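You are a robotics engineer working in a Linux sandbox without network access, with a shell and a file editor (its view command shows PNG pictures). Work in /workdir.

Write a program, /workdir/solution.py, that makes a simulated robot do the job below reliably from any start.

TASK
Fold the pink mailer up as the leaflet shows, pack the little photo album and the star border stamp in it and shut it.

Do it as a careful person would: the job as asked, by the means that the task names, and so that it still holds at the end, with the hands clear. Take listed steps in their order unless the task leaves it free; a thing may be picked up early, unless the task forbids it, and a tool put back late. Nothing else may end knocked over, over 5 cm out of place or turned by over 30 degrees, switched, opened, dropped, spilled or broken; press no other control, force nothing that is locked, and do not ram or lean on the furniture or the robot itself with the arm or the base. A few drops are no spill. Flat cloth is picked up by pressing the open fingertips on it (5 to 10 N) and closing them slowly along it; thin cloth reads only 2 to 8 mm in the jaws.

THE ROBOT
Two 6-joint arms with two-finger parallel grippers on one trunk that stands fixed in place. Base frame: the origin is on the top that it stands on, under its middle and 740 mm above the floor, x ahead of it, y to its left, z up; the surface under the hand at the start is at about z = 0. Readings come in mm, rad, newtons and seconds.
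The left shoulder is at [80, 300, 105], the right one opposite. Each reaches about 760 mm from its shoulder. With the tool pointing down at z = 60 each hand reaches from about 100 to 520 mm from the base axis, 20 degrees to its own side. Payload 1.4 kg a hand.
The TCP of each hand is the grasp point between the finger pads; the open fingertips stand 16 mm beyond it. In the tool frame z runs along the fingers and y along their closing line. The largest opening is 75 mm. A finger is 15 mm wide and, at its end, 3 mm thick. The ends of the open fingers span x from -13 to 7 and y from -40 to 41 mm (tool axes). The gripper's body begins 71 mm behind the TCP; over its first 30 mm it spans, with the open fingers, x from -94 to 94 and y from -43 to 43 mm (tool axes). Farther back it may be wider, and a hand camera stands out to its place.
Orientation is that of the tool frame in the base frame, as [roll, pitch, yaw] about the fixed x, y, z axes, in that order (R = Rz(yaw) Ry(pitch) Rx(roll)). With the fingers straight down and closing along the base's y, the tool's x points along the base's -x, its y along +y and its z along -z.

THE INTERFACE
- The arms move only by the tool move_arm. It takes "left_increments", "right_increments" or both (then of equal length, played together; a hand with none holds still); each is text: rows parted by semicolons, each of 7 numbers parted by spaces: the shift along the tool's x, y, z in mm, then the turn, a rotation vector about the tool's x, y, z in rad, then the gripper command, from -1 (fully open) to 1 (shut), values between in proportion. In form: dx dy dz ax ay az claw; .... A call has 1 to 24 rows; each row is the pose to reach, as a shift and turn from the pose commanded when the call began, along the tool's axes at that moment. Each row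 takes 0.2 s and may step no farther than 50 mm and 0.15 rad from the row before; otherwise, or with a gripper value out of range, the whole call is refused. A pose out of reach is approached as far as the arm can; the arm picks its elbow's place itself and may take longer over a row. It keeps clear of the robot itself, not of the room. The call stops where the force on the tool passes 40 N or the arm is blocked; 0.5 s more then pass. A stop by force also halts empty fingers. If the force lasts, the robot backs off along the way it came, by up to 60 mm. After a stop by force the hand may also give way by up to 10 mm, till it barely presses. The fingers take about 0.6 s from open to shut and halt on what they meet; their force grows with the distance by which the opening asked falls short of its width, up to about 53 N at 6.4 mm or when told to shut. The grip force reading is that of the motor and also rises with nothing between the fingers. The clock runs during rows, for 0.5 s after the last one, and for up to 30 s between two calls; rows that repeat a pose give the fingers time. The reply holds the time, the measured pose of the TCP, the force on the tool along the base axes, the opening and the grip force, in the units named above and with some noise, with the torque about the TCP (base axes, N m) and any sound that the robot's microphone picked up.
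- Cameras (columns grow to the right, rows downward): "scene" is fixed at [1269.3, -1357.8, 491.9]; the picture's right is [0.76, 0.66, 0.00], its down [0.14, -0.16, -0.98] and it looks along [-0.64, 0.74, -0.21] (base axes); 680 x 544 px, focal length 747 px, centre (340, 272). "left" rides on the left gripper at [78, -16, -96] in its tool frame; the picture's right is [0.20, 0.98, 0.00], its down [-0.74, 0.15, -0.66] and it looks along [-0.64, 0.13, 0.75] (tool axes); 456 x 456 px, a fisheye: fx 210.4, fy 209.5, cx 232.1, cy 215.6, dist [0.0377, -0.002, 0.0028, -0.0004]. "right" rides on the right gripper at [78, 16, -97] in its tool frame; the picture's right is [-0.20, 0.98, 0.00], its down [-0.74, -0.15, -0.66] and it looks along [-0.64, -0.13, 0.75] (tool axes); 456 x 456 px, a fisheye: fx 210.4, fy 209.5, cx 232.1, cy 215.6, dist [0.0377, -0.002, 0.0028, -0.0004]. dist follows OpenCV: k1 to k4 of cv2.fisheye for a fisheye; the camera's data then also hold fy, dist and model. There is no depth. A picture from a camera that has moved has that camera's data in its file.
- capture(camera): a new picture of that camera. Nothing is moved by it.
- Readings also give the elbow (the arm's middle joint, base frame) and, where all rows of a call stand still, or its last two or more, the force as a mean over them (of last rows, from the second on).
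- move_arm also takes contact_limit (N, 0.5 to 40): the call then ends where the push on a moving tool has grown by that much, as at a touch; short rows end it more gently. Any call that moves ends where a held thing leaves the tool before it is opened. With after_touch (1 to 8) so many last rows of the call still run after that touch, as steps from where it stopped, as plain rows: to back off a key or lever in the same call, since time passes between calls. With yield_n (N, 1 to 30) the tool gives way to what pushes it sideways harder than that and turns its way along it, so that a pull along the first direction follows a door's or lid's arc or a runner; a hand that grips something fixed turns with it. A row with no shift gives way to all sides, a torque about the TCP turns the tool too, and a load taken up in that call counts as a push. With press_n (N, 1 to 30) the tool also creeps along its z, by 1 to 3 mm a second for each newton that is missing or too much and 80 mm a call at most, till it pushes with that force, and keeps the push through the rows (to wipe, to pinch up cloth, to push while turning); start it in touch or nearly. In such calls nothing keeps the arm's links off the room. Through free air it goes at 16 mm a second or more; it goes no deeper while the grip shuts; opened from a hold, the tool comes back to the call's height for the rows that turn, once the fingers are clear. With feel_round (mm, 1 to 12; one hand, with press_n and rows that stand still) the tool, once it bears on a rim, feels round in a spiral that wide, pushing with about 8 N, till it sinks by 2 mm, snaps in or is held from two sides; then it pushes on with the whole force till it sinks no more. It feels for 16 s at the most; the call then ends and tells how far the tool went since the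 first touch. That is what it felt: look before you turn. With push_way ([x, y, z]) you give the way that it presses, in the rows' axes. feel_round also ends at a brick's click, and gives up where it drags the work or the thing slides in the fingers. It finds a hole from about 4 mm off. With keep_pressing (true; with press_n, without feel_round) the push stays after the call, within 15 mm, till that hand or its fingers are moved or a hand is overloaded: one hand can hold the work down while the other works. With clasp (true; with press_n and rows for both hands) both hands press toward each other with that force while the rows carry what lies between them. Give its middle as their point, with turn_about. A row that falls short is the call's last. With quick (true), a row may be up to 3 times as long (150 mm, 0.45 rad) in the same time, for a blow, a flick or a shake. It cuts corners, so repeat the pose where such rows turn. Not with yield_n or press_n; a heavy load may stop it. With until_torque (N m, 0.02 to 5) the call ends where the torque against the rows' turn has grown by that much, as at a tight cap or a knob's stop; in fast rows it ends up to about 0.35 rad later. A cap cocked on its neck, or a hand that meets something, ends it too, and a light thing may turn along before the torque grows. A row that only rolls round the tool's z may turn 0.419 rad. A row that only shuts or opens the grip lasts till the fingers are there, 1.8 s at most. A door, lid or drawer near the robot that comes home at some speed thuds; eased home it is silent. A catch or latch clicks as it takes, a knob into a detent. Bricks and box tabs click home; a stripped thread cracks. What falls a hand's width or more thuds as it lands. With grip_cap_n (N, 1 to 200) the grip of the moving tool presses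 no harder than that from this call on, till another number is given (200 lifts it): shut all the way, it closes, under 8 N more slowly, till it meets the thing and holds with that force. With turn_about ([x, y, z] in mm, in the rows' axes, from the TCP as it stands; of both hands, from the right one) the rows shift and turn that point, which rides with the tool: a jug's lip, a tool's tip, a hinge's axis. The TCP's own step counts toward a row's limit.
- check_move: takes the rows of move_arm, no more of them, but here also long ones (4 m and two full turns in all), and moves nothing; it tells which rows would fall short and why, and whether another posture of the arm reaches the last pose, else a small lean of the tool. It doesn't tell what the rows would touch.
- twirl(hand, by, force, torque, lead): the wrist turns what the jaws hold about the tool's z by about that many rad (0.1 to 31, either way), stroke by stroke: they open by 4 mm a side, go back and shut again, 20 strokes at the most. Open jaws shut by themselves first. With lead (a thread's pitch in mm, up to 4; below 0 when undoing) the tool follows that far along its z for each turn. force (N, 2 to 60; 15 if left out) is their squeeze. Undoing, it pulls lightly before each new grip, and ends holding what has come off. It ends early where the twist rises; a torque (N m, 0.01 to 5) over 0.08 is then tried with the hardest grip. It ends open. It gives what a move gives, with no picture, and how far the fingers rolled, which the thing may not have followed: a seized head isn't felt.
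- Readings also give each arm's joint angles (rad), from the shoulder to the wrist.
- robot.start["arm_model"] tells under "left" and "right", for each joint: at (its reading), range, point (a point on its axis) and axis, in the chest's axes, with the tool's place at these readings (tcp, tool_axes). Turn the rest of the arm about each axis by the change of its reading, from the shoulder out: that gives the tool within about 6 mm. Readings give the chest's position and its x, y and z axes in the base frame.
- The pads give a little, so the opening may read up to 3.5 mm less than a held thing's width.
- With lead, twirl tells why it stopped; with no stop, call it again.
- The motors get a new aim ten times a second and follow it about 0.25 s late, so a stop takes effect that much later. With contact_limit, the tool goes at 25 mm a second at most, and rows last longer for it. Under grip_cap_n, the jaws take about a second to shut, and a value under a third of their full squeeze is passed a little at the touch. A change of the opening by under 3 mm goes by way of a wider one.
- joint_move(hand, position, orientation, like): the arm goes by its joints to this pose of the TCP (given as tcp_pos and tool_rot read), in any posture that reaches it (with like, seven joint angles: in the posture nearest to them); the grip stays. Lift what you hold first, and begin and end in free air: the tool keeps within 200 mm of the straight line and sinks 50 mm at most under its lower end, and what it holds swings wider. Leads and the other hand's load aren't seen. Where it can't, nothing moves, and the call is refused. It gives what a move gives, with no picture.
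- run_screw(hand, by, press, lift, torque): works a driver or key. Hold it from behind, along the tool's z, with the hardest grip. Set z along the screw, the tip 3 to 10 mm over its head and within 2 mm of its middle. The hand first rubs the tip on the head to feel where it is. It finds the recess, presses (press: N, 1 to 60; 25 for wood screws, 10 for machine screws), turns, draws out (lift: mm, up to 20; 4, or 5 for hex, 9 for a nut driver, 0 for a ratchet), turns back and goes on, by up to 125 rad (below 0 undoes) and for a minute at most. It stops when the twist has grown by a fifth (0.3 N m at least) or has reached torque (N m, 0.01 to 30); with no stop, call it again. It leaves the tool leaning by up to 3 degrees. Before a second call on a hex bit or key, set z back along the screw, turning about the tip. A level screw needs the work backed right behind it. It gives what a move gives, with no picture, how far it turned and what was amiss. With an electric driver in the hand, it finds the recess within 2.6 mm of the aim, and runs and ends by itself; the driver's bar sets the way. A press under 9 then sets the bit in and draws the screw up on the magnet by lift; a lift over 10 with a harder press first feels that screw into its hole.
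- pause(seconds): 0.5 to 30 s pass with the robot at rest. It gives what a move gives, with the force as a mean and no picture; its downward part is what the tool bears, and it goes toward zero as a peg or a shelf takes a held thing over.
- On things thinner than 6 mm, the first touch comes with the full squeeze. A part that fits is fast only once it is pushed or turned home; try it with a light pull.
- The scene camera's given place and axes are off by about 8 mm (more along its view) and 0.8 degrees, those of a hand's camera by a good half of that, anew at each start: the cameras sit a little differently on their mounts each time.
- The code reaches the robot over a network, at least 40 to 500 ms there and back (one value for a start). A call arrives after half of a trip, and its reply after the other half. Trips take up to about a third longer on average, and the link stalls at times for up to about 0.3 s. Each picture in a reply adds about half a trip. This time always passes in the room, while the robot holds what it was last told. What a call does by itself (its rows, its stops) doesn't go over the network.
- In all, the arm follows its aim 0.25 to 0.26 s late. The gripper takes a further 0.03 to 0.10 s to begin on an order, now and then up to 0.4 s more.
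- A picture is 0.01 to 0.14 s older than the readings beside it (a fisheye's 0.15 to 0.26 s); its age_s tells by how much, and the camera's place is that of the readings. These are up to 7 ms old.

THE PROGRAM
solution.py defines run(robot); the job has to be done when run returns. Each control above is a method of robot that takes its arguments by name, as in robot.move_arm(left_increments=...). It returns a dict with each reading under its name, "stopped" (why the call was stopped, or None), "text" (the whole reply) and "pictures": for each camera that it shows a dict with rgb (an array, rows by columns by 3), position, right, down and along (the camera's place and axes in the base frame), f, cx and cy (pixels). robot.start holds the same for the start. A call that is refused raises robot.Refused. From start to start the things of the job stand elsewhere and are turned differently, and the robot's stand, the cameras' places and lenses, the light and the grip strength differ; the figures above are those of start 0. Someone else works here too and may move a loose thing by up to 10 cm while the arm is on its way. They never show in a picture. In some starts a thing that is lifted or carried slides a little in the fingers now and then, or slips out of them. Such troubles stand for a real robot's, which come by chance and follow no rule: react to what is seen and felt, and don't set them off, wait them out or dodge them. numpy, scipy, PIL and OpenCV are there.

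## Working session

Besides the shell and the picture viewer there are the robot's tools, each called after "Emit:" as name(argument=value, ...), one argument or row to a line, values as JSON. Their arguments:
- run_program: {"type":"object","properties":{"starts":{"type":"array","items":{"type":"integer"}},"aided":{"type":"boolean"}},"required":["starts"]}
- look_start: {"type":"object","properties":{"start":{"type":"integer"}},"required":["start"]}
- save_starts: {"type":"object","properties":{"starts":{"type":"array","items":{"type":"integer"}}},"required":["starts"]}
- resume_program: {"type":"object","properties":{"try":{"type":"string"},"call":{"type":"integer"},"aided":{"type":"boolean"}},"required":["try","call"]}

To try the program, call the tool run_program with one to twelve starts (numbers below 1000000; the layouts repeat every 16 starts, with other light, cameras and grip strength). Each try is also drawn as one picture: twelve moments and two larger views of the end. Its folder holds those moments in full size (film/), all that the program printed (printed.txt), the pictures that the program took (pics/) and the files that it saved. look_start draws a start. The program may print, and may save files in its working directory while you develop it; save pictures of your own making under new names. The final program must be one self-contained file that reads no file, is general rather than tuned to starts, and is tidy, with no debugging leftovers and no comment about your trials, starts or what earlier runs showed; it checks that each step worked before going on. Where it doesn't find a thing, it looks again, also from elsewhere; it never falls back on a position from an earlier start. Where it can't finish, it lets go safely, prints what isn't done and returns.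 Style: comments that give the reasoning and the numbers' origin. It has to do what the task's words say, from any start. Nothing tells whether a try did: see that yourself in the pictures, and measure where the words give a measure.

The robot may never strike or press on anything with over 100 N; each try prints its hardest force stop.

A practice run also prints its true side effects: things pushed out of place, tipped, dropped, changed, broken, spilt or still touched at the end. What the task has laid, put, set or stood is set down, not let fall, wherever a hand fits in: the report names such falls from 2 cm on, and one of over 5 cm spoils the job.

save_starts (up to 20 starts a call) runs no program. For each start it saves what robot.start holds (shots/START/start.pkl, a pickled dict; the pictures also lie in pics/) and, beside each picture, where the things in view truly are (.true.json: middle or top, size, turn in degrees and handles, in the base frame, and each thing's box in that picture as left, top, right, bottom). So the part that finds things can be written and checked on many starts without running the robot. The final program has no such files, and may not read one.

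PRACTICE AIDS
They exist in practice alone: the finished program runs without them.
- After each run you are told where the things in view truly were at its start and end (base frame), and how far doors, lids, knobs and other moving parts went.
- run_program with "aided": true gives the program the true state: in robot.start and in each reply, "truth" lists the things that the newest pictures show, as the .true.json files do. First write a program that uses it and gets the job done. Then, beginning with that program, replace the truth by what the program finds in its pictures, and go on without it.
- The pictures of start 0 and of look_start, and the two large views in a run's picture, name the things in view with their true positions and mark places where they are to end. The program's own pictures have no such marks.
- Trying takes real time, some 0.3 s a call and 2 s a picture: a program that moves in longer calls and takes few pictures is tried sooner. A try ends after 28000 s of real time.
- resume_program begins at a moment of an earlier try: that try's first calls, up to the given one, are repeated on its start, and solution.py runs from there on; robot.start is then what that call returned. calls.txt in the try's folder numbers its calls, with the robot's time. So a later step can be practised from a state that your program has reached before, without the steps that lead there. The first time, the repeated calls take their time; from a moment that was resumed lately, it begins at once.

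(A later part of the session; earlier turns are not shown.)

```bash
cd /workdir && cat dev/st.py dev/geo.py dev/dry.py dev/data.py dev/mont.py
```

```text
HOME=vec(290,0,0)
class Job:
    def __init__(s,robot):
        s.bot=Robot(Spy(robot));s.w=None;s.ang={}
    def W(s,p,R,g=None,at=vec(0,0,0),w=None):
        w=s.w if w is None else w;M=rz(w[2]);return placed(w,p)-M@R@at,M@R,g
    def local(s,h):
        p,R=s.bot.pose(h);M=rz(-s.w[2]);return M@(p-(s.w[0],s.w[1],0)),M@R
    def see(s,tag,*cams,keep=False):
        o=rep(s.bot,tag,*cams);s.ang.update(o)
        if not keep: s.w=where_true(s.bot)
        return o
    def st(s,h,tag=''):
        M=rz(-s.w[2]);log('   ',tag,h[0],s.local(h)[0],'err',M@(s.bot.pose(h)[0]-s.bot.aim(h)[0]),'rot',M@np.degrees(turn_of(s.bot.pose(h)[1]@s.bot.aim(h)[1].T)),'F',M@s.bot.force(h),'gap',s.bot.gap(h))
def along_x(h): return rz(-90*SIDE[h])@DOWN
def pad(h,g): return vec(0,-SIDE[h]*g/2,0)   # pad on the -x side
def s_cal(J): J.w=do_cal(J.bot)
def s_front(J,h='right'):
    bot=J.bot;Y=40*SIDE[h];R0=along_x(h);I=pad(h,75);W=J.W
    for k in range(6):
        bot.move(h,W((49,Y,60),R0,75,I));a=J.see('look',h).get('F',0)
        if a>28: break
        R=ry(2.5)@R0;z=-7
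        bot.move(h,W((49,Y,9),R,75,I),W((49,Y,z),R,75,I),step=10);J.st(h)
        bot.move(h,(None,None,50),rest=1,grip_cap_n=14);J.st(h)
        T=(6,12,20) if a<4 else (10,20,30,40,50,58)
        bot.move(h,*[W((49-5*sin(t),Y,z-8*sin(t)**2),ry(-t)@R0,45,I) for t in T],swing=.1);J.st(h);J.see('rolled',h,keep=True)
        if J.ang['F']>60: bot.link.pause(seconds=8)
        bot.move(h,W((49,Y,5),ry(-T[-1])@R0,75,I),W((44,Y,30),ry(-T[-1]*.8)@R0,75,I))
def hold_axes(h): return rx(-32*SIDE[h])@along_x(h)
def press(J,h,P,F): return (*pushing(h,P[0],P[1],rz(J.w[2])@vec(*F)),P[2])
def s_grip(J,h='right',y=58):
    bot=J.bot;Y=y*SIDE[h];R=hold_axes(h);W=J.W;a=J.ang['F'];lean=np.interp(a,(35,60),(20,0))
    def P(k):
        g=75*(1-k)+3*k;return W((53+2*k,Y,17),ry(lean*(1-k))@R,g,pad(h,g))
    bot.move(h,W((62,Y+25*SIDE[h],80),ry(lean)@R,75,pad(h,75)),*[P(k) for k in np.linspace(0,1,11)],step=12,rest=2,grip_cap_n=25);J.st(h)
    bot.move(h,(None,None,0),rest=1,grip_cap_n=200);J.st(h);J.see('gripped',h)
def carry(J,h,w,dz=-2):
    bot=J.bot;p,R=J.local(h)
    bot.move(h,J.W(p+(0,0,6),R),J.W(p+(0,0,6),R,w=w),J.W(p+(0,0,dz),R,w=w),step=15,swing=.06);J.w=w;J.see('carried',h,'scene');J.st(h)
def s_back(J,h='right',o='left'):
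    bot=J.bot;p,R=J.local(h);carry(J,h,vec(330,-20,3),0);H=vec(56.5,0,1.5);W=J.W
    RL=ry(-30)@rx(-18)@along_x(o)
    bot.move(o,W((-88,72,50),RL,0,TOE),W((-80,72,8),RL,0,TOE));bot.move(o,W((-80,72,1),RL,0,TOE),press(J,o,W((-80,72,2),RL,0,TOE),(3,0,-14)),step=5);J.st(o)
    def P(th,c=0,f=0):
        t=np.interp(th,(0,90,145),(0,12,48));u=vec(cos(th),0,sin(th));q=vec(-56.5,0,1.5)+113*u
        return press(J,h,W(q+ry(-t)@(p-H),ry(-t)@R),-c*u+f*vec(-u[2],0,u[0]))
    bot.move(h,*[P(t,0,2) for t in range(0,61,10)],P(70,2,2.5),P(80,4,3),P(95,6,3),step=15);J.st(h);J.st(o);J.see('95','scene',keep=True)
    bot.move(o,W((-84,72,8),RL,0,TOE),W((-110,95,30),RL,0,TOE),W((-115,150,60),RL,0,TOE),W((-110,250,150),along_x(o),0))
    J.see('left','scene',keep=True);J.st(h)
    bot.move(h,*[P(t,5,3) for t in range(100,131,10)],step=15);J.st(h);J.see('130','scene',keep=True)
    for t,c,f in ((138,3,5),(140,7,8),(141,11,11)):
        bot.move(h,P(t,c,f),step=15);J.st(h)
        if J.see(str(t),o,'scene',keep=True).get('L',0)>3: break
    bot.link.pause(seconds=25)
    bot.move(h,*[P(t) for t in range(130,-1,-10)],step=20);J.st(h);J.see('down',h,'scene')
    carry(J,h,HOME)
def stages(robot,*fs):
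    J=Job(robot)
    if STATE: J.__dict__.update(restore(J.bot))
    for f in fs:
        log('==',f.__name__)
        try: f(J)
        except Exception as e:
            import traceback;log('FAIL',repr(e),[(t.name,t.lineno) for t in traceback.extract_tb(e.__traceback__)][1:4]);return
        mark(J.bot,f.__name__[2:],**{k:v for k,v in J.__dict__.items() if k!='bot'})
def across(h,tilt=0): return rx(-tilt*SIDE[h])@DOWN
def s_ears(J,h='left',o='right'):
    bot=J.bot;W=J.W;s=SIDE[h]
    p,R=J.local(o);bot.move(o,press(J,o,W(p-(0,0,2),R),(0,0,-8)));J.see('pressed',o);J.st(o)
    def E(k,e,z,r=38):
        d=3+(4,8)[k<0]*abs(cos(e));return vec(k*(56.5-r*sin(e)+d*cos(e)),s*(85+r*cos(e)+d*sin(e)),z)
    R=rx(-42*s)@along_x(h)
    bot.move(h,W((0,s*190,150),R,0),W(E(1,-25,100),R,0),*[W(E(1,e,32),R) for e in range(-25,156,15)],step=20);J.st(h);J.see('fe',h,o,keep=True)
    bot.link.pause(seconds=8)
    bot.move(h,*[W(E(1,e,32),R) for e in (130,100,70)],W((0,s*150,90),R));J.see('fe free',h,o)
    R=across(h,45)
    bot.move(h,W((-30,s*155,40),R),W((-84,s*148,16),R),W((-84,s*128,16),R),step=25)
    bot.move(h,*[W(E(-1,e,16),R) for e in range(-20,91,10)],step=15);J.st(h);J.see('be90',o,keep=True)
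    bot.move(h,*[W(E(-1,e,14,np.interp(e,(90,155),(34,42))),rz(s*np.interp(e,(90,155),(0,15)))@R) for e in (100,115,130,145,155)],step=15);J.st(h);J.see('be',h,o,keep=True)
    bot.link.pause(seconds=8)
    bot.move(h,*[W(E(-1,e,16),R) for e in (130,100,70)],W((-20,s*150,60),R));J.see('be free',h,o,'scene')
def s_raise(J,h='left',o='right'):
    bot=J.bot;W=J.W;s=SIDE[h];R=across(h,52)
    bot.move(h,W((-50,s*160,115),R),W((-105,s*145,120),R),W((-105,s*118,120),R),W((-58,s*118,120),R),W((-75,s*150,120),R),W((10,s*250,40),R),W((10,s*250,9),R));J.see('Bup',o)
    p,S=J.local(o);M=rx(5*s);c=vec(0,-s*220,0)
    bot.move(o,W(c+M@(p-c)+(0,0,6),M@S));J.see('tipped',o,h,keep=True);J.st(o)
    bot.move(h,W((10,s*203,9),R),step=15)
    S=ry(2)@hold_axes(o);bot.move(o,W(p,S),press(J,o,W(p,S),(0,0,-10)));J.see('down',o,h);J.st(o)
    bot.move(h,*[W((0,s*(88.2+112*cos(a)+4*sin(a)),1.5+112*sin(a)-4*cos(a)),R) for a in range(10,91,10)],step=20);J.see('up',h,o,'scene');J.st(h)
def s_roll(J,h='left',o='right'):
    bot=J.bot;W=J.W;s=SIDE[h]
    def P(b):
        r=np.interp(b,(0,90,135,180),(48,45,36,27));t=np.interp(b,(0,90,135,180),(52,15,0,0));l=np.interp(b,(0,70),(0,20))
        y=np.interp(b,(0,180),(88,81.4))-r*sin(b)+2*cos(b);z=65+r*cos(b)+2*sin(b);g=max(0,np.interp(b,(0,60,115,150,180),(90,106,104,94,92))-y)
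        return W((-4,s*y,z),rx(-t*s)@ry(l)@DOWN,g,vec(0,-s*g/2,0))
    bot.move(h,*map(P,range(15,106,15)),step=10,swing=.1);J.see('105',h,o,keep=True);J.st(h)
    if h=='right': bot.move(o,wall_hold(J,o,0),wall_hold(J,o,30),wall_hold(J,o,30,78),W((20,-s*110,100),across(o,25),0));J.see('let go',h,o,keep=True)
    bot.move(h,P(120),P(135),step=10,swing=.1);J.see('135',h,o,keep=True);J.st(h)
    def Q(t,g): return W((-7+25*np.tan(np.radians(20)),s*90.5,63),rx(t*s)@ry(20)@DOWN,g,vec(0,s*g/2,-25/cos(20)))
    bot.move(h,Q(8,40),Q(9,27),step=10,swing=.1);J.see('28',h,o,keep=True);J.st(h)
    bot.move(h,Q(9,27),Q(9,21),Q(6,16),Q(3,12),Q(0,8),Q(-1,4),rest=1,grip_cap_n=200);J.see('pinch',h,o,keep=True);J.st(h)
    for k in range(1,2):
        bot.move(h,*[(*Q(t,10+.45*t)[:2],0) for t in (0,4,8,11)],rest=2,grip_cap_n=15);J.see('roll',h,keep=True);J.st(h)
        bot.move(h,Q(6,26),Q(-4,26),rest=1,grip_cap_n=200);J.see('open',h,o,keep=True)
        if k==0: bot.move(h,(*Q(-4,10)[:2],0),rest=2,grip_cap_n=15);J.see('again',h,keep=True);J.st(h)
def s_seat(J,h='left',o='right'):
    bot=J.bot;W=J.W;s=SIDE[h];R=ry(10)@DOWN
    bot.move(h,W((18,s*84,85),R,26),W((18,s*84,85),R,0),W((18,s*84,72),R,0,TOE))
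    for f in (8,16):
        bot.move(h,press(J,h,W((18,s*84,66),R,0,TOE),(0,0,-f)),step=4);J.see('seat',h,o,keep=True);J.st(h)
    bot.move(h,W((18,s*84,85),R,0));J.see('free',h,o)
def wall_hold(J,h,g=0,z=45): return J.W((6,SIDE[h]*84.8,z),ry(15)@DOWN,g)
def s_swap(J,h='left',o='right'):
    bot=J.bot;W=J.W;s=SIDE[h];p,S=J.local(o)
    bot.move(o,W(p+(0,0,2),S),W(p+(0,0,2),S,40),W(p+(0,-s*45,75),S,40),W((20,-s*190,150),S,0));J.see('let go',h)
    bot.move(h,wall_hold(J,h,30,75),wall_hold(J,h,30),wall_hold(J,h),rest=2,grip_cap_n=200);J.see('held',h,o,'scene');J.st(h)
def s_ears2(J): s_ears(J,'right','left')
def s_raise2(J,h='right',o='left'):
    bot=J.bot;W=J.W;s=SIDE[h];R=across(h,52)
    bot.move(h,W((10,s*250,40),R),W((10,s*250,9),R))
    p,S=J.local(o);M=rx(6*s);c=vec(0,-s*90,0)
    bot.move(o,W(c+M@(p-c)+(0,0,6),M@S));J.see('tipped',o,h,keep=True);J.st(o)
    bot.move(h,W((10,s*203,9),R),step=15)
    bot.move(o,W(p,S),press(J,o,W(p,S),(0,0,-10)));J.see('down',o,h);J.st(o)
    for A in (range(10,31,10),range(40,91,10)):
        bot.move(h,*[W((0,s*(88.2+112*cos(a)+4*sin(a)),1.5+112*sin(a)-4*cos(a)),R) for a in A],step=20);J.see('up',h,o,'scene',keep=True);J.st(h);J.st(o)
def s_roll2(J): s_roll(J,'right','left')
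def s_seat2(J): s_seat(J,'right','left')
def s_over(J,h='left',o='right'):
    bot=J.bot;W=J.W;s=SIDE[h]
    def Q(b,y): M=ry(b-90);return W(vec(-56.5,0,1.5)+M@vec(-6,s*y,120),M@rx(-45*s)@along_x(h),0)
    bot.move(h,Q(54,112),Q(75,112),Q(100,112),Q(66,112));J.see('Bup',o)
    p,S=J.local(o);T=rx(40*s)@along_x(o)
    bot.move(o,W(p+(12,0,0),S,60),W(p+(12,-s*50,75),S,60),W((0,-s*185,75),T,60),W((0,-s*180,8),T,60,TOE));J.see('let go',o)
    bot.move(o,press(J,o,W((0,-s*180,2),T,60,TOE),(0,0,-10)),step=8);J.st(o)
    def P(b,f=0):
        n=vec(sin(b),0,cos(b));return press(J,h,W(vec(-56.5-48*cos(b),s*50,1.5+48*sin(b))-3.5*n,ry(np.interp(b,(75,110),(-48,-25)))@rx(-27*s)@along_x(h),0,TOE),f*n)
    bot.move(h,P(60),*[P(b,2) for b in range(75,136,12)],step=15);J.see('135',o,'scene',keep=True);J.st(h)
    for b,f in((150,6),(155,10),(157,14)):
        bot.move(h,P(b,f),step=8);J.st(h)
        if J.see(str(b),h,'scene',keep=True).get('B',0)>152: break
    bot.link.pause(seconds=12)
    bot.move(h,*[P(b) for b in range(135,59,-15)],Q(60,112),Q(70,160),step=20)
    bot.move(o,W((0,-s*185,85),T,60));J.see('free',o,h,'scene')
def rest(h,g=0): return vec(330,SIDE[h]*290,130),ry(-15)@rz(-45*SIDE[h])@DOWN,g
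def high(J,h,g): return J.W((-10,SIDE[h]*150,235),rx(-45*SIDE[h])@ry(-20)@along_x(h),g)
def s_pack(J):
    bot=J.bot;W=J.W;floor=3
    bot.go({h:[rest(h,75)] for h in HANDS});J.see('items','scene')
    for h,it,w in(('right',ALBUM,(201,-413,134)),('left',STAMP,(283,299,150))):
        s=SIDE[h];g=it.size[1]
        for z in(90,40,0):
            c=vec(*w[:2],8);R=min((rz(w[2]+k)@DOWN for k in(0,180)),key=lambda R:abs(inverse(s,c,R)[5]));c=c+R@vec(10,0,0)
            if z: bot.move(h,(c+(0,0,z),R,75));v=bot.look(h);sc,w=it.search(v);log(it.name,sc,w,[(t['centre'],t['yaw']) for t in bot.link.truth if it.name in t['name']]);cv2.imwrite('i%d.png'%bot.link.n,v.lens['rgb'][...,::-1])
        bot.move(h,(c,R,75),(c,R,0),rest=3,grip_cap_n=25,step=20);J.st(h)
        A=along_x(h)
        bot.move(h,(c+(0,0,90),R,0),W((35,s*170,95),A,0),W((-2,s*10,85),A,0));J.see('above',h);J.st(h)
        bot.move(h,W((-2,s*10,floor+20),A,0),W((-2,s*10,floor+8),A,0),step=15);J.st(h)
        bot.move(h,(None,None,g+8),(None,None,g+8),W((-2,s*10,80),A,g+8),W((10,s*170,100),A,75),rest(h),grip_cap_n=200);J.see('packed',h);floor+=it.size[2]
        log([(t['name'],t['centre'],t['yaw']) for t in bot.link.truth if t['name'][:4]!='pink'])
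def lid_frame(J,name,L=0,f=0,B=86,w=0):
    return panel_frames({'back':B,'lid':L,'flap':f,('wing',1):w,('wing',-1):w})[name]
def flap_hold(J,h,g,f=0,y=35,t=40,out=0,L=0):
    A,b=lid_frame(J,'flap',L,f);R=A@ry(-90)@rx(-t*SIDE[h])@along_x(h)
    return J.W(A@vec(-229-22,SIDE[h]*y,1.5)+b-out*R[:,2],R,g)
def s_wing(J,h='right',o='left'):
    bot=J.bot;W=J.W;s=SIDE[h]
    bot.move(o,high(J,o,40),flap_hold(J,o,40,out=75),flap_hold(J,o,40),flap_hold(J,o,0),rest=2);J.see('held',o,h);J.st(o)
    R=rx(-45*s)@along_x(h)
    def E(w,r=43,up=0):
        A,b=lid_frame(J,('wing',s),w=w);return W(A@vec(-119-64-up,s*(77.2+r),-3-3*abs(sin(w)))+b,ry(np.interp(w,(45,160),(-14,20)))@R,0)
    bot.move(h,W((0,s*190,150),ry(-14)@R,0),W((-90,s*165,140),ry(-14)@R,0),E(-22));J.see('behind',o,h,keep=True)
    for ws in((-10,5,20,35),(50,65,80,95),(110,125,140,155,170)):
        bot.move(h,*map(E,ws),step=20);J.st(h);J.see('w%d'%ws[-1],h,'scene',keep=True);J.st(o)
    bot.link.pause(seconds=8)
    bot.move(h,*map(E,(140,110,80)),W((0,s*170,140),R,0));J.see('free',h,'scene')
    bot.move(o,flap_hold(J,o,40),flap_hold(J,o,40,out=75),high(J,o,40),rest(o));J.see('let go',o,h,'scene')
def s_wing2(J): s_wing(J,'left','right')
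def s_flap(J,h='left',o='right'):
    bot=J.bot;W=J.W;s=SIDE[h];T=across(o,35)
    k=dict(y=-10,t=48)
    bot.move(h,high(J,h,40),flap_hold(J,h,40,out=85,**k),flap_hold(J,h,40,**k),flap_hold(J,h,0,**k),rest=2);J.see('held',o,h);J.st(h)
    carry(J,h,vec(260,0,15),0)
    bot.move(o,W((0,-s*110,95),T,0),W((0,-s*85,72),T,0));bot.move(o,press(J,o,W((0,-s*85,67),T,0),(0,0,-10)),step=4);J.st(o)
    bot.move(h,*[flap_hold(J,h,0,f,**k) for f in range(10,86,15)],swing=.08);J.see('turned',o,'scene',keep=True);J.st(h)
    bot.move(h,flap_hold(J,h,0,65,**k),flap_hold(J,h,0,45,**k),flap_hold(J,h,40,42,**k),flap_hold(J,h,40,42,out=85,**k));J.see('free',o,h,'scene')
def V(J,h,L,f,a=40,d=42,up=0,y=0,t=35,B=90):
    A,b=lid_frame(J,'lid',L,f,B);p=A@vec(-229+a,y,0)+b
    A,b=lid_frame(J,'flap',L,f,B);q=A@vec(-229-d,y,0)+b
    M=ry(max(-35,np.degrees(np.arctan2(p[2]-q[2],q[0]-p[0]))));g=np.linalg.norm(p-q)
    return J.W(q+M@vec(0,0,up),M@rx(-t*SIDE[h])@along_x(h),g,TOE-pad(h,g))
def s_close(J,h='left',o='right'):
    bot=J.bot;W=J.W;s=SIDE[h]
    bot.move(h,V(J,h,0,45,30,45,up=40,y=90,B=86),V(J,h,0,45,30,45,up=25,B=86),V(J,h,0,45,30,45,up=3,B=86));J.see('on',h,'scene',keep=True)
    bot.move(h,*[V(J,h,0,f,35,44,B=88) for f in(60,75,90,105,115)],step=12);J.see('115',h,'scene',keep=True);J.st(h)
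    for Ls in((10,20),(30,40),(50,57)):
        bot.move(h,*[V(J,h,L,118) for L in Ls],step=12);J.see('L%d'%Ls[-1],h,'scene',keep=True);J.st(h)
    bot.move(h,V(J,h,64,115,d=38),V(J,h,73,105,a=34,d=24),step=8);J.see('in',h,'scene',keep=True);J.st(h)
    R=ry(-12)@rx(-30*s)@along_x(h)
    def P(L): A,b=lid_frame(J,'lid',L,0,90);return W(A@vec(-229+22,0,0)+b,R,40,TOE+pad(h,40))
    bot.move(h,P(80),P(90),step=6);J.see('90',h,'scene',keep=True);J.st(h)
    bot.move(h,press(J,h,P(92),(0,0,-6)),step=4);J.see('home',h,'scene',keep=True);J.st(h)
    bot.move(h,P(75),P(50),step=6);J.see('free',h,'scene',keep=True)
    bot.link.pause(seconds=10);J.see('later',h,'scene',keep=True)
import glob,itertools,pickle,json
for f in sorted(glob.glob('/workdir/src/[a-w]_*.py')): exec(open(f).read())
from scipy.spatial import ConvexHull
np.set_printoptions(precision=1,suppress=True,linewidth=200)
def box(x,y,z): return np.array(list(itertools.product(x,y,z)),float)
def cyl(a,b,r,n=10):
    a,b=vec(*a),vec(*b);d=(b-a)/np.linalg.norm(b-a);u=np.cross(d,(.3,.5,.81));u/=np.linalg.norm(u);v=np.cross(d,u)
    return np.array([p+r*(u*np.cos(t)+v*np.sin(t)) for p in(a,b) for t in np.arange(n)*2*np.pi/n])
def shapes(hand,tip,R,g):
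    s=SIDE[hand];S={}
    for k in(1,-1):
        f=np.vstack([box((-6,7),(0,2.5),[0]),box((-34,7),(0,8),[-28]),box((-55,7),(0,17),[-51]),box((-55,7),(0,22),[-64])])
        S['fin%+d'%k]=(f+(0,g/2,0))*(1,k,1)
        S['arm%+d'%k]=(np.vstack([box((-55,0),(0,10),[-51]),box((-97,0),(0,10),[-64])])+(0,g/2,0))*(1,k,1)
    S['body']=box((-94,7),(-45,45),(-68,-94));S['plug']=box((-94,-70),(-15,15),(-90,-118))
    S['motor']=cyl((-44,0,-90),(-44,0,-200),30)
    S['j5']=cyl((-44,0,-182),(-44,0,-183),32)
    S['stalk']=cyl((-15,0,-122),(78,-16*s,-117),5)
    S['cam']=box((70,98),(-16*s-14,-16*s+12),(-105,-133))
    S={k:v@R.T+tip for k,v in S.items()}
    q=inverse(s,tip,R);pl=turn([0,0,-s*q[0]]);sl=vec(q[1],q[1]+q[2]-FOREARM_BEND,q[1]+q[2]+q[3]);P=[ARM_FOOT*(1,s,1)+pl@vec(20,0,105)]
    for l,a in zip((UPPER_ARM,FOREARM,WRIST_LINK),sl): P.append(P[-1]+pl@vec(l*np.sin(a),0,l*np.cos(a)))
    out=pl@vec(-np.cos(sl[2]),0,np.sin(sl[2]))
    S['j5']=cyl(P[3]+30*out,P[3]+90*out,31)
    S['j4']=cyl(P[2]-35*pl[:,1],P[2]+35*pl[:,1],32)
    up=pl@vec(-np.cos(sl[1]+FOREARM_BEND),0,np.sin(sl[1]+FOREARM_BEND))
    S['fore']=cyl(P[1]+60*up,P[2],30);S['upper']=cyl(P[0],P[1],35)
    return S
def slabs(where,ang):
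    o={}
    for n,(A,b) in panel_frames(ang).items():
        c=np.array([(x,y,z) for z in(0,3) for x,y in PANELS[n][3]]);o[n]=placed(where,c@A.T+b)
    return o
from scipy.optimize import nnls
def dist(A,B):
    """Distance of two convex hulls; negative depth where they overlap."""
    ca,cb=A.mean(0),B.mean(0);lo=np.linalg.norm(ca-cb)-np.linalg.norm(A-ca,axis=1).max()-np.linalg.norm(B-cb,axis=1).max()
    if lo>40: return lo
    M=np.zeros((5,len(A)+len(B)));M[:3]=np.vstack([A-ca,-(B-ca)]).T;M[3,:len(A)]=1e4;M[4,len(A):]=1e4
    d=nnls(M,vec(0,0,0,1e4,1e4))[1]
    if d>.02: return d
    return ConvexHull((A[:,None]-B[None]).reshape(-1,3)).equations[:,3].max()
def margin(hand,tip,R):
    q=inverse(SIDE[hand],tip,R);m=np.degrees(np.minimum(q-JOINT_LOW,JOINT_HIGH-q))
    if np.linalg.norm(forward(SIDE[hand],q)[0]-tip)>1: return -99,0
    return m.min(),m.argmin()+1
def nm(n): return n if isinstance(n,str) else n[0].replace('front ','f').replace('back ','b')+'+-'[n[1]<0]
import re
def report(where,ang,poses,lim=8,tag='',skip='^$'):
    B=slabs(where,ang);B['mast']=cyl((-10,0,0),(-10,0,85),55,16);B['pole']=cyl((-10,0,80),(-110,0,500),20);B['leaflet']=box((-300,-100),(-600,600),(0,300));SS={h:shapes(h,*p) for h,p in poses.items()};o=[]
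    for h,S in SS.items():
        m,j=margin(h,*poses[h][:2])
        if m<8: o.append('%s J%d %.0f'%(h[0],j,m))
        for k,v in S.items():
            if v[:,2].min()<lim and not k.startswith('fin'): o.append('%s.%s/table %.0f'%(h[0],k,v[:,2].min()))
            for n,b in B.items():
                d=dist(v,b)
                if d<lim: o.append('%s.%s/%s %.0f'%(h[0],k,nm(n),d))
    if len(SS)==2:
        d,a,b=min((dist(u,v),a,b) for a,u in SS['left'].items() for b,v in SS['right'].items())
        w=np.linalg.norm(np.subtract(*[p[0]-p[1]@vec(44,0,167) for p in poses.values()]))
        o.append('| arms %s/%s %.0f wr %.0f'%(a,b,d,w))
    print(tag,' '.join(x for x in o if not re.search(skip,x)))
def along_x(h): return rz(-90*SIDE[h])@DOWN
def Wp(w,p,R,g=0,at=vec(0,0,0)): M=rz(w[2]);return placed(w,p)-M@R@at,M@R,g
def overlay(im,view,S,col,sc=1):
    for v in S.values():
        p=view.pixels(v)*sc+(sc-1)/2
        if abs(p).max()<5000: cv2.polylines(im,[cv2.convexHull(np.round(p).astype(np.int32))],True,col,1,cv2.LINE_AA)
"""Dry run of solution.py against an ideal robot: prints joint margins, arm distances per call."""
import os,sys
exec(open('/workdir/dev/geo.py').read())
os.makedirs('/tmp/dry',exist_ok=True);os.chdir('/tmp/dry')
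exec(open('/workdir/solution.py').read())
_log=log
def log(*a):
    if a[0] in('==','FAIL'): print(*a)
class Fake:
    Refused=Exception
    start={h+k:v for h in HANDS for k,v in(('_tcp_pos',[300,300*SIDE[h],130]),('_tool_rot',[3.14,0,3.14]),('_opening',75),('_contact_force',[0,0,0]))}
    def pause(s,**a): return {'text':''}
Robot.read=lambda s,h:s.sent[h] if hasattr(s,'sent') else (vec(300,300*SIDE[h],130),DOWN)
Robot.gap=lambda s,h:max(2.6,s.opening[h]) if hasattr(s,'opening') else 75
def play(s,rows,options):
    s.link.n+=1;worst={};near=(999,);low=(999,);wr=999;mast=(999,)
    for i in range(len(next(iter(rows.values())))):
        for h in rows:
            tip,R,g=rows[h][i];s.sent[h]=s.arms[h].command_for(tip,R);s.opening[h]=g
            worst[h]=min(worst.get(h,(999,)),(*margin(h,tip,R),i))
        if i%2 and i<len(rows[h])-1: continue
        S={h:shapes(h,*s.aim(h),s.opening[h]) for h in HANDS}
        near=min(near,min((round(dist(u,v)),a,b,i) for a,u in S['left'].items() for b,v in S['right'].items()))
        low=min(low,min((round(v[:,2].min()),h,a,i) for h in rows for a,v in S[h].items() if a[:3]!='fin'))
        mast=min(mast,min((round(dist(v,m)),h,a,i) for h in rows for a,v in S[h].items() if a not in('upper','fore') for m in(S[h]['upper'],cyl((60,300*SIDE[h],0),(60,300*SIDE[h],130),45),cyl((-10,0,0),(-10,0,85),55,16),cyl((-10,0,80),(-110,0,500),20))))
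        wr=min(wr,np.linalg.norm(np.subtract(*[s.aim(h)[0]-s.aim(h)[1]@vec(44,0,167) for h in HANDS])))
    o=['%s J%d %.0f @%d'%(h[0],m[1],m[0],m[2]) for h,m in worst.items() if m[0]<6]
    if near[0]<25: o.append('arms %s'%(near,))
    if low[0]<8: o.append('table %s'%(low,))
    if mast[0]<28: o.append('mast %s'%(mast,))
    f=sys._getframe()
    while f.f_code.co_name in('play','go','move'): f=f.f_back
    if o: print('[%d]'%s.link.n,f.f_code.co_name,f.f_lineno-f.f_code.co_firstlineno,*o)
    return 24
Robot.play=play
def see(s,tag,*c,keep=False,**k): s.bot.link.n+=len(c);return dict(s.ang)
Job.see=see;DRY=True
run(Fake())
exec(open('/workdir/dev/geo.py').read())
import time,os
NAMES={'front wall':'front','back wall':'back','lid':'lid','tuck flap':'flap'}
for _s,_t in(('right',1),('left',-1)):
    for _n,_k in(('inner wall','inner'),('wall top','top'),('outer wall','outer'),('front ear','front ear'),('back ear','back ear'),('lid wing','wing')): NAMES[_s+' '+_n]=(_k,_t)
def old_data():
    """Pictures of start 11 with accumulated truth."""
    st=pickle.load(open(glob.glob('/workdir/runs/040*/mark_seat2.pkl')[0],'rb'));arms={h:Arm(h) for h in HANDS}
    for i,h in enumerate(HANDS): arms[h].set_errors(st['calx'][18*i:18*i+18])
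    ang={};D=[]
    for r,last in((23,75),(24,78),(27,106),(34,154),(35,167),(39,198),(40,270),(42,354),(43,999)):
        G=[]
        for f in sorted(glob.glob('/workdir/runs/%03d*/v*.png'%r)):
            b=os.path.basename(f);n=int(b[1:4]);tag=b[5:-6];d=pickle.load(open(f[:-len(b)]+b[:4]+'.pkl','rb'))
            if n>last: continue
            if not G or G[-1]['tag']!=tag or n!=G[-1]['n']+1: G.append(dict(tag=tag,views=[],run=r))
            g=G[-1];g['n']=n
            for t in d[1]:
                if t['name']=='pink mailer': g['where']=vec(*t['centre'][:2],t['yaw']-90);g['tilt']=t['tilt']
                elif 'now' in t: ang[NAMES[t['name'][12:]]]=t['now']
            g['ang']=dict(ang)
            if b[-5]!='s': g['views'].append(View({**d[0],'rgb':cv2.imread(f)[...,::-1]},arms['left' if b[-5]=='l' else 'right']))
        D+=[g for g in G if g['views'] and 'where' in g and g['tilt']<1]
    return D
def draw(v,where,ang,text=''):
    im=np.ascontiguousarray(v.lens['rgb'][...,::-1]).copy();b=Borders(v,where,ang)
    for p,s in zip(b.pixels,b.support()): cv2.circle(im,tuple(np.round(p*16).astype(int)),16,(0,255,0) if s>.3 else (0,0,255) if s<-.3 else (255,255,0),-1,cv2.LINE_AA,4)
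    cv2.putText(im,text,(3,14),0,.45,(0,255,255));return im
def sheet(T,cols=4,f='/workdir/m.png'):
    T=T+[T[0]*0]*(-len(T)%cols);cv2.imwrite(f,np.vstack([np.hstack(T[i:i+cols]) for i in range(0,len(T),cols)]))
import sys,cv2,numpy as np,os
out=sys.argv[1];cols=int(sys.argv[2]);sc=float(sys.argv[3]);fs=sys.argv[4:]
ims=[]
for f in fs:
    im=cv2.imread(f);im=cv2.resize(im,None,fx=sc,fy=sc,interpolation=cv2.INTER_CUBIC if sc>1 else cv2.INTER_AREA)
    im=(255*(im/255.)**.7).astype('u1');cv2.putText(im,os.path.basename(f)[:-4],(4,16),0,.55,(0,255,255),1);ims.append(im)
h=max(i.shape[0] for i in ims);w=max(i.shape[1] for i in ims)
W=np.zeros((h*-(-len(ims)//cols),w*cols,3),'u1')
for k,i in enumerate(ims): W[k//cols*h:k//cols*h+i.shape[0],k%cols*w:k%cols*w+i.shape[1]]=i
cv2.imwrite(out,W)
```

```bash
cd /workdir && ls runs && ls runs/043*/ runs/043*/film | head -80 && cat runs/034*/log.txt | cut -c1-200 | head -80
```

```text
002_start7
003_start11
004_start11
005_start11
006_start11
007_start11
008_start11
009_start11
010_start11
011_start11
011_start15
012_start11
013_start11
014_start11
015_start11
016_start11
017_start11
018_start11
019_start11
020_start11
021_start11
022_start11
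023_start11
024_start11
025_start11
026_start11
027_start11
028_start11
029_start11
030_start11
031_start11
032_start11
033_start11
034_start11
035_start11
036_start11
037_start11
038_start11
039_start11
040_start11
041_start11
042_start11
043_start11
044_start2
044_start5
044_start7
runs/043_start11/:
calls.txt
film
film.png
log.txt
mark_close.pkl
pics
printed.txt
solution.py
v356.pkl
v356_on_l.png
v357.pkl
v357_on_s.png
v359.pkl
v359_115_l.png
v360.pkl
v360_115_s.png
v362.pkl
v362_L20_l.png
v363.pkl
v363_L20_s.png
v365.pkl
v365_L40_l.png
v366.pkl
v366_L40_s.png
v368.pkl
v368_L57_l.png
v369.pkl
v369_L57_s.png
v371.pkl
v371_in_l.png
v372.pkl
v372_in_s.png
v374.pkl
v374_90_l.png
v375.pkl
v375_90_s.png
v377.pkl
v377_home_l.png
v378.pkl
v378_home_s.png
v380.pkl
v380_free_l.png
v381.pkl
v381_free_s.png
v383.pkl
v383_later_l.png
v384.pkl
v384_later_s.png

runs/043_start11/film:
00_400s.png
01_449s.png
02_474s.png
03_533s.png
04_534s.png
05_540s.png
06_542s.png
07_547s.png
08_549s.png
09_554s.png
10_557s.png
11_569s.png
== s_over
[108] Bup B=80 F=84 L=1 box=289,-1,3,0,2 w+=2
[110] let go B=76 box=279,1,2,-1,0 w+=2
     r [   5.3 -179.1    7. ] err [10.8  7.1  8.5] rot [ 2.5 -2.3 -0. ] F [ 3.1 -5.7 19.3] gap 59.3
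[114] 135 B=134 box=279,1,2,-2,0 w+=1
     l [-26.7  43.9  40.7] err [-2.  -1.7  0.1] rot [-0.6  0.6  0.1] F [-1.9  1.8  1.2] gap 0.0
     l [-13.8  44.5  35.8] err [ 4.3 -6.8  8.4] rot [-1.8 -1.6  0.1] F [-4.6  2.5 12.5] gap 0.0
[117] 150 B=140 be+=-6 be-=-6 box=288,0,2,-5,0 w+=1
     l [-11.8  44.8  32.5] err [  7.1 -12.5  13. ] rot [-3.  -2.3 -0.2] F [-7.6  1.6 16.5] gap 0.0
[120] 155 B=144 be+=-14 be-=-14 box=288,0,2,-5,0 w+=1
     l [-10.7  45.3  28.7] err [ 10.4 -18.2  14.8] rot [-4.3 -2.9 -0.5] F [-5.8  2.  16.9] gap 0.0
[123] 157 B=146 be+=-22 be-=-22 box=288,0,2,-5,0 w+=1
[129] free be+=-14 be-=-14 box=287,0,2,-5,0 w+=1
MARK over 129
== s_grip
     r [ 55.8 -54.6  19.1] err [-0.7  3.4  2.2] rot [ 1.1  0.5 -0.3] F [2.  0.6 3.6] gap 4.2
     r [ 54.9 -54.   18.6] err [-1.6  4.1  1.7] rot [ 1.1  0.5 -0.3] F [0.4 0.  5.6] gap 2.0
[133] gripped B=83 F=88 be+=-14 be-=-14 box=283,1,2,-4,0 w+=1
MARK grip 133
== s_ears
[135] pressed B=83 F=89 be+=-14 be-=-14 box=283,1,2,-4,0 w+=1
     r [ 57.  -56.1  17.4] err [ 5.4 10.5  8.5] rot [ 2.7 -1.4  0.7] F [ 1.7 -0.9 14.6] gap 2.0
     l [29.7 56.7 30.9] err [-4.7  3.3 -1.1] rot [0.6 0.9 0. ] F [-1.6  1.9 -0.7] gap 0.0
[139] fe B=83 F=89 be+=-14 be-=-14 box=283,1,2,-4,0 fe+=144 w+=1
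[143] fe free B=83 F=89 be+=-14 be-=-14 box=284,1,2,-4,0 fe+=86 w+=1
     l [-19.8  89.6  14.7] err [-1.3  1.6 -1.3] rot [ 0.4  0.2 -0.2] F [-2.3  1.4  0.9] gap 0.0
[146] be90 B=88 F=90 be+=83 be-=-14 box=287,-2,2,-3,0 fe+=86 w+=1
     l [-27.6  52.5  13.3] err [ 1.9  1.3 -0.7] rot [ 0.3 -0.4  0.2] F [ 2.8  0.3 -0.3] gap 0.0
[149] be B=82 F=90 be+=144 box=287,-2,2,-3,0 fe+=92 w+=1
[154] be free B=82 F=90 be+=86 be-=-14 box=287,-1,2,-3,0 fe+=85 w+=1
MARK ears 154
== s_raise
[156] Bup B=82 F=90 be-=-14 box=287,-1,2,-3,0 fe+=85
[159] tipped B=82 F=84 be-=-14 box=285,-2,15,-4,7 fe+=85 out-=2
     r [ 55.2 -59.5  35.6] err [-0.3 -1.3 -1.9] rot [-0.6  0.  -0.6] F [ 0.  -0.5 -0.4] gap 2.0
[163] down B=82 F=92 be+=86 be-=-14 box=283,-2,2,-4,0 fe+=85 in+=7 out+=4 top+=8
     r [ 53.5 -57.1  16.7] err [12.9 18.6 14.9] rot [ 5.1 -2.3 -0.8] F [ 6.  -0.7 19.7] gap 2.5
[167] up F=92 be+=88 be-=-14 box=281,-1,2,-4,0 fe+=89 in+=7 out+=83 top+=8 w+=1
     l [  3.2  92.3 111.2] err [ 1.1  0.9 -2.3] rot [ 0.5 -0.3  0.2] F [0.4 1.2 0.3] gap 0.0
MARK raise 167
== s_roll
[170] 45 B=82 F=92 be+=90 box=281,-1,2,-4,0 fe+=90 in+=13 out+=90 top+=32 w+=1
     l [-5.3 72.6 89.6] err [-1.3 -1.9  3.3] rot [-1.2 -0.2  0.1] F [-0.6  1.3  1.5] gap 47.7
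[173] 90 B=82 F=92 be+=90 box=281,-1,2,-4,0 fe+=90 in+=18 out+=90 top+=67 w+=1
     l [-6.2 68.2 62.4] err [-2.2 -3.   3.8] rot [-1.4  0.5  0.2] F [-1.5 -0.3  1.8] gap 64.7
[176] 120 B=82 F=92 be+=90 box=281,-1,2,-4,0 fe+=90 in+=24 out+=90 top+=68 w+=1
     l [-7.4 66.8 57. ] err [-3.4 -8.5 14.6] rot [-4.2  1.7  1.1] F [ 6.2  4.6 17.4] gap 54.2
[179] 150 B=82 F=91 be+=90 box=280,-1,2,-4,0 fe+=90 in+=75 out+=90 top+=66 w+=1
     l [-8.9 76.8 41.5] err [-4.9 -2.3  5.4] rot [-1.   1.3  0.3] F [-0.3  0.2  2.9] gap 27.5
   [180] stopped in row 2 (left hand): the held thing left the tool; the commanded pose is now the measured one
FAIL Failed('cut short') [('s_roll', 643), ('move', 263), ('go', 239)]
```

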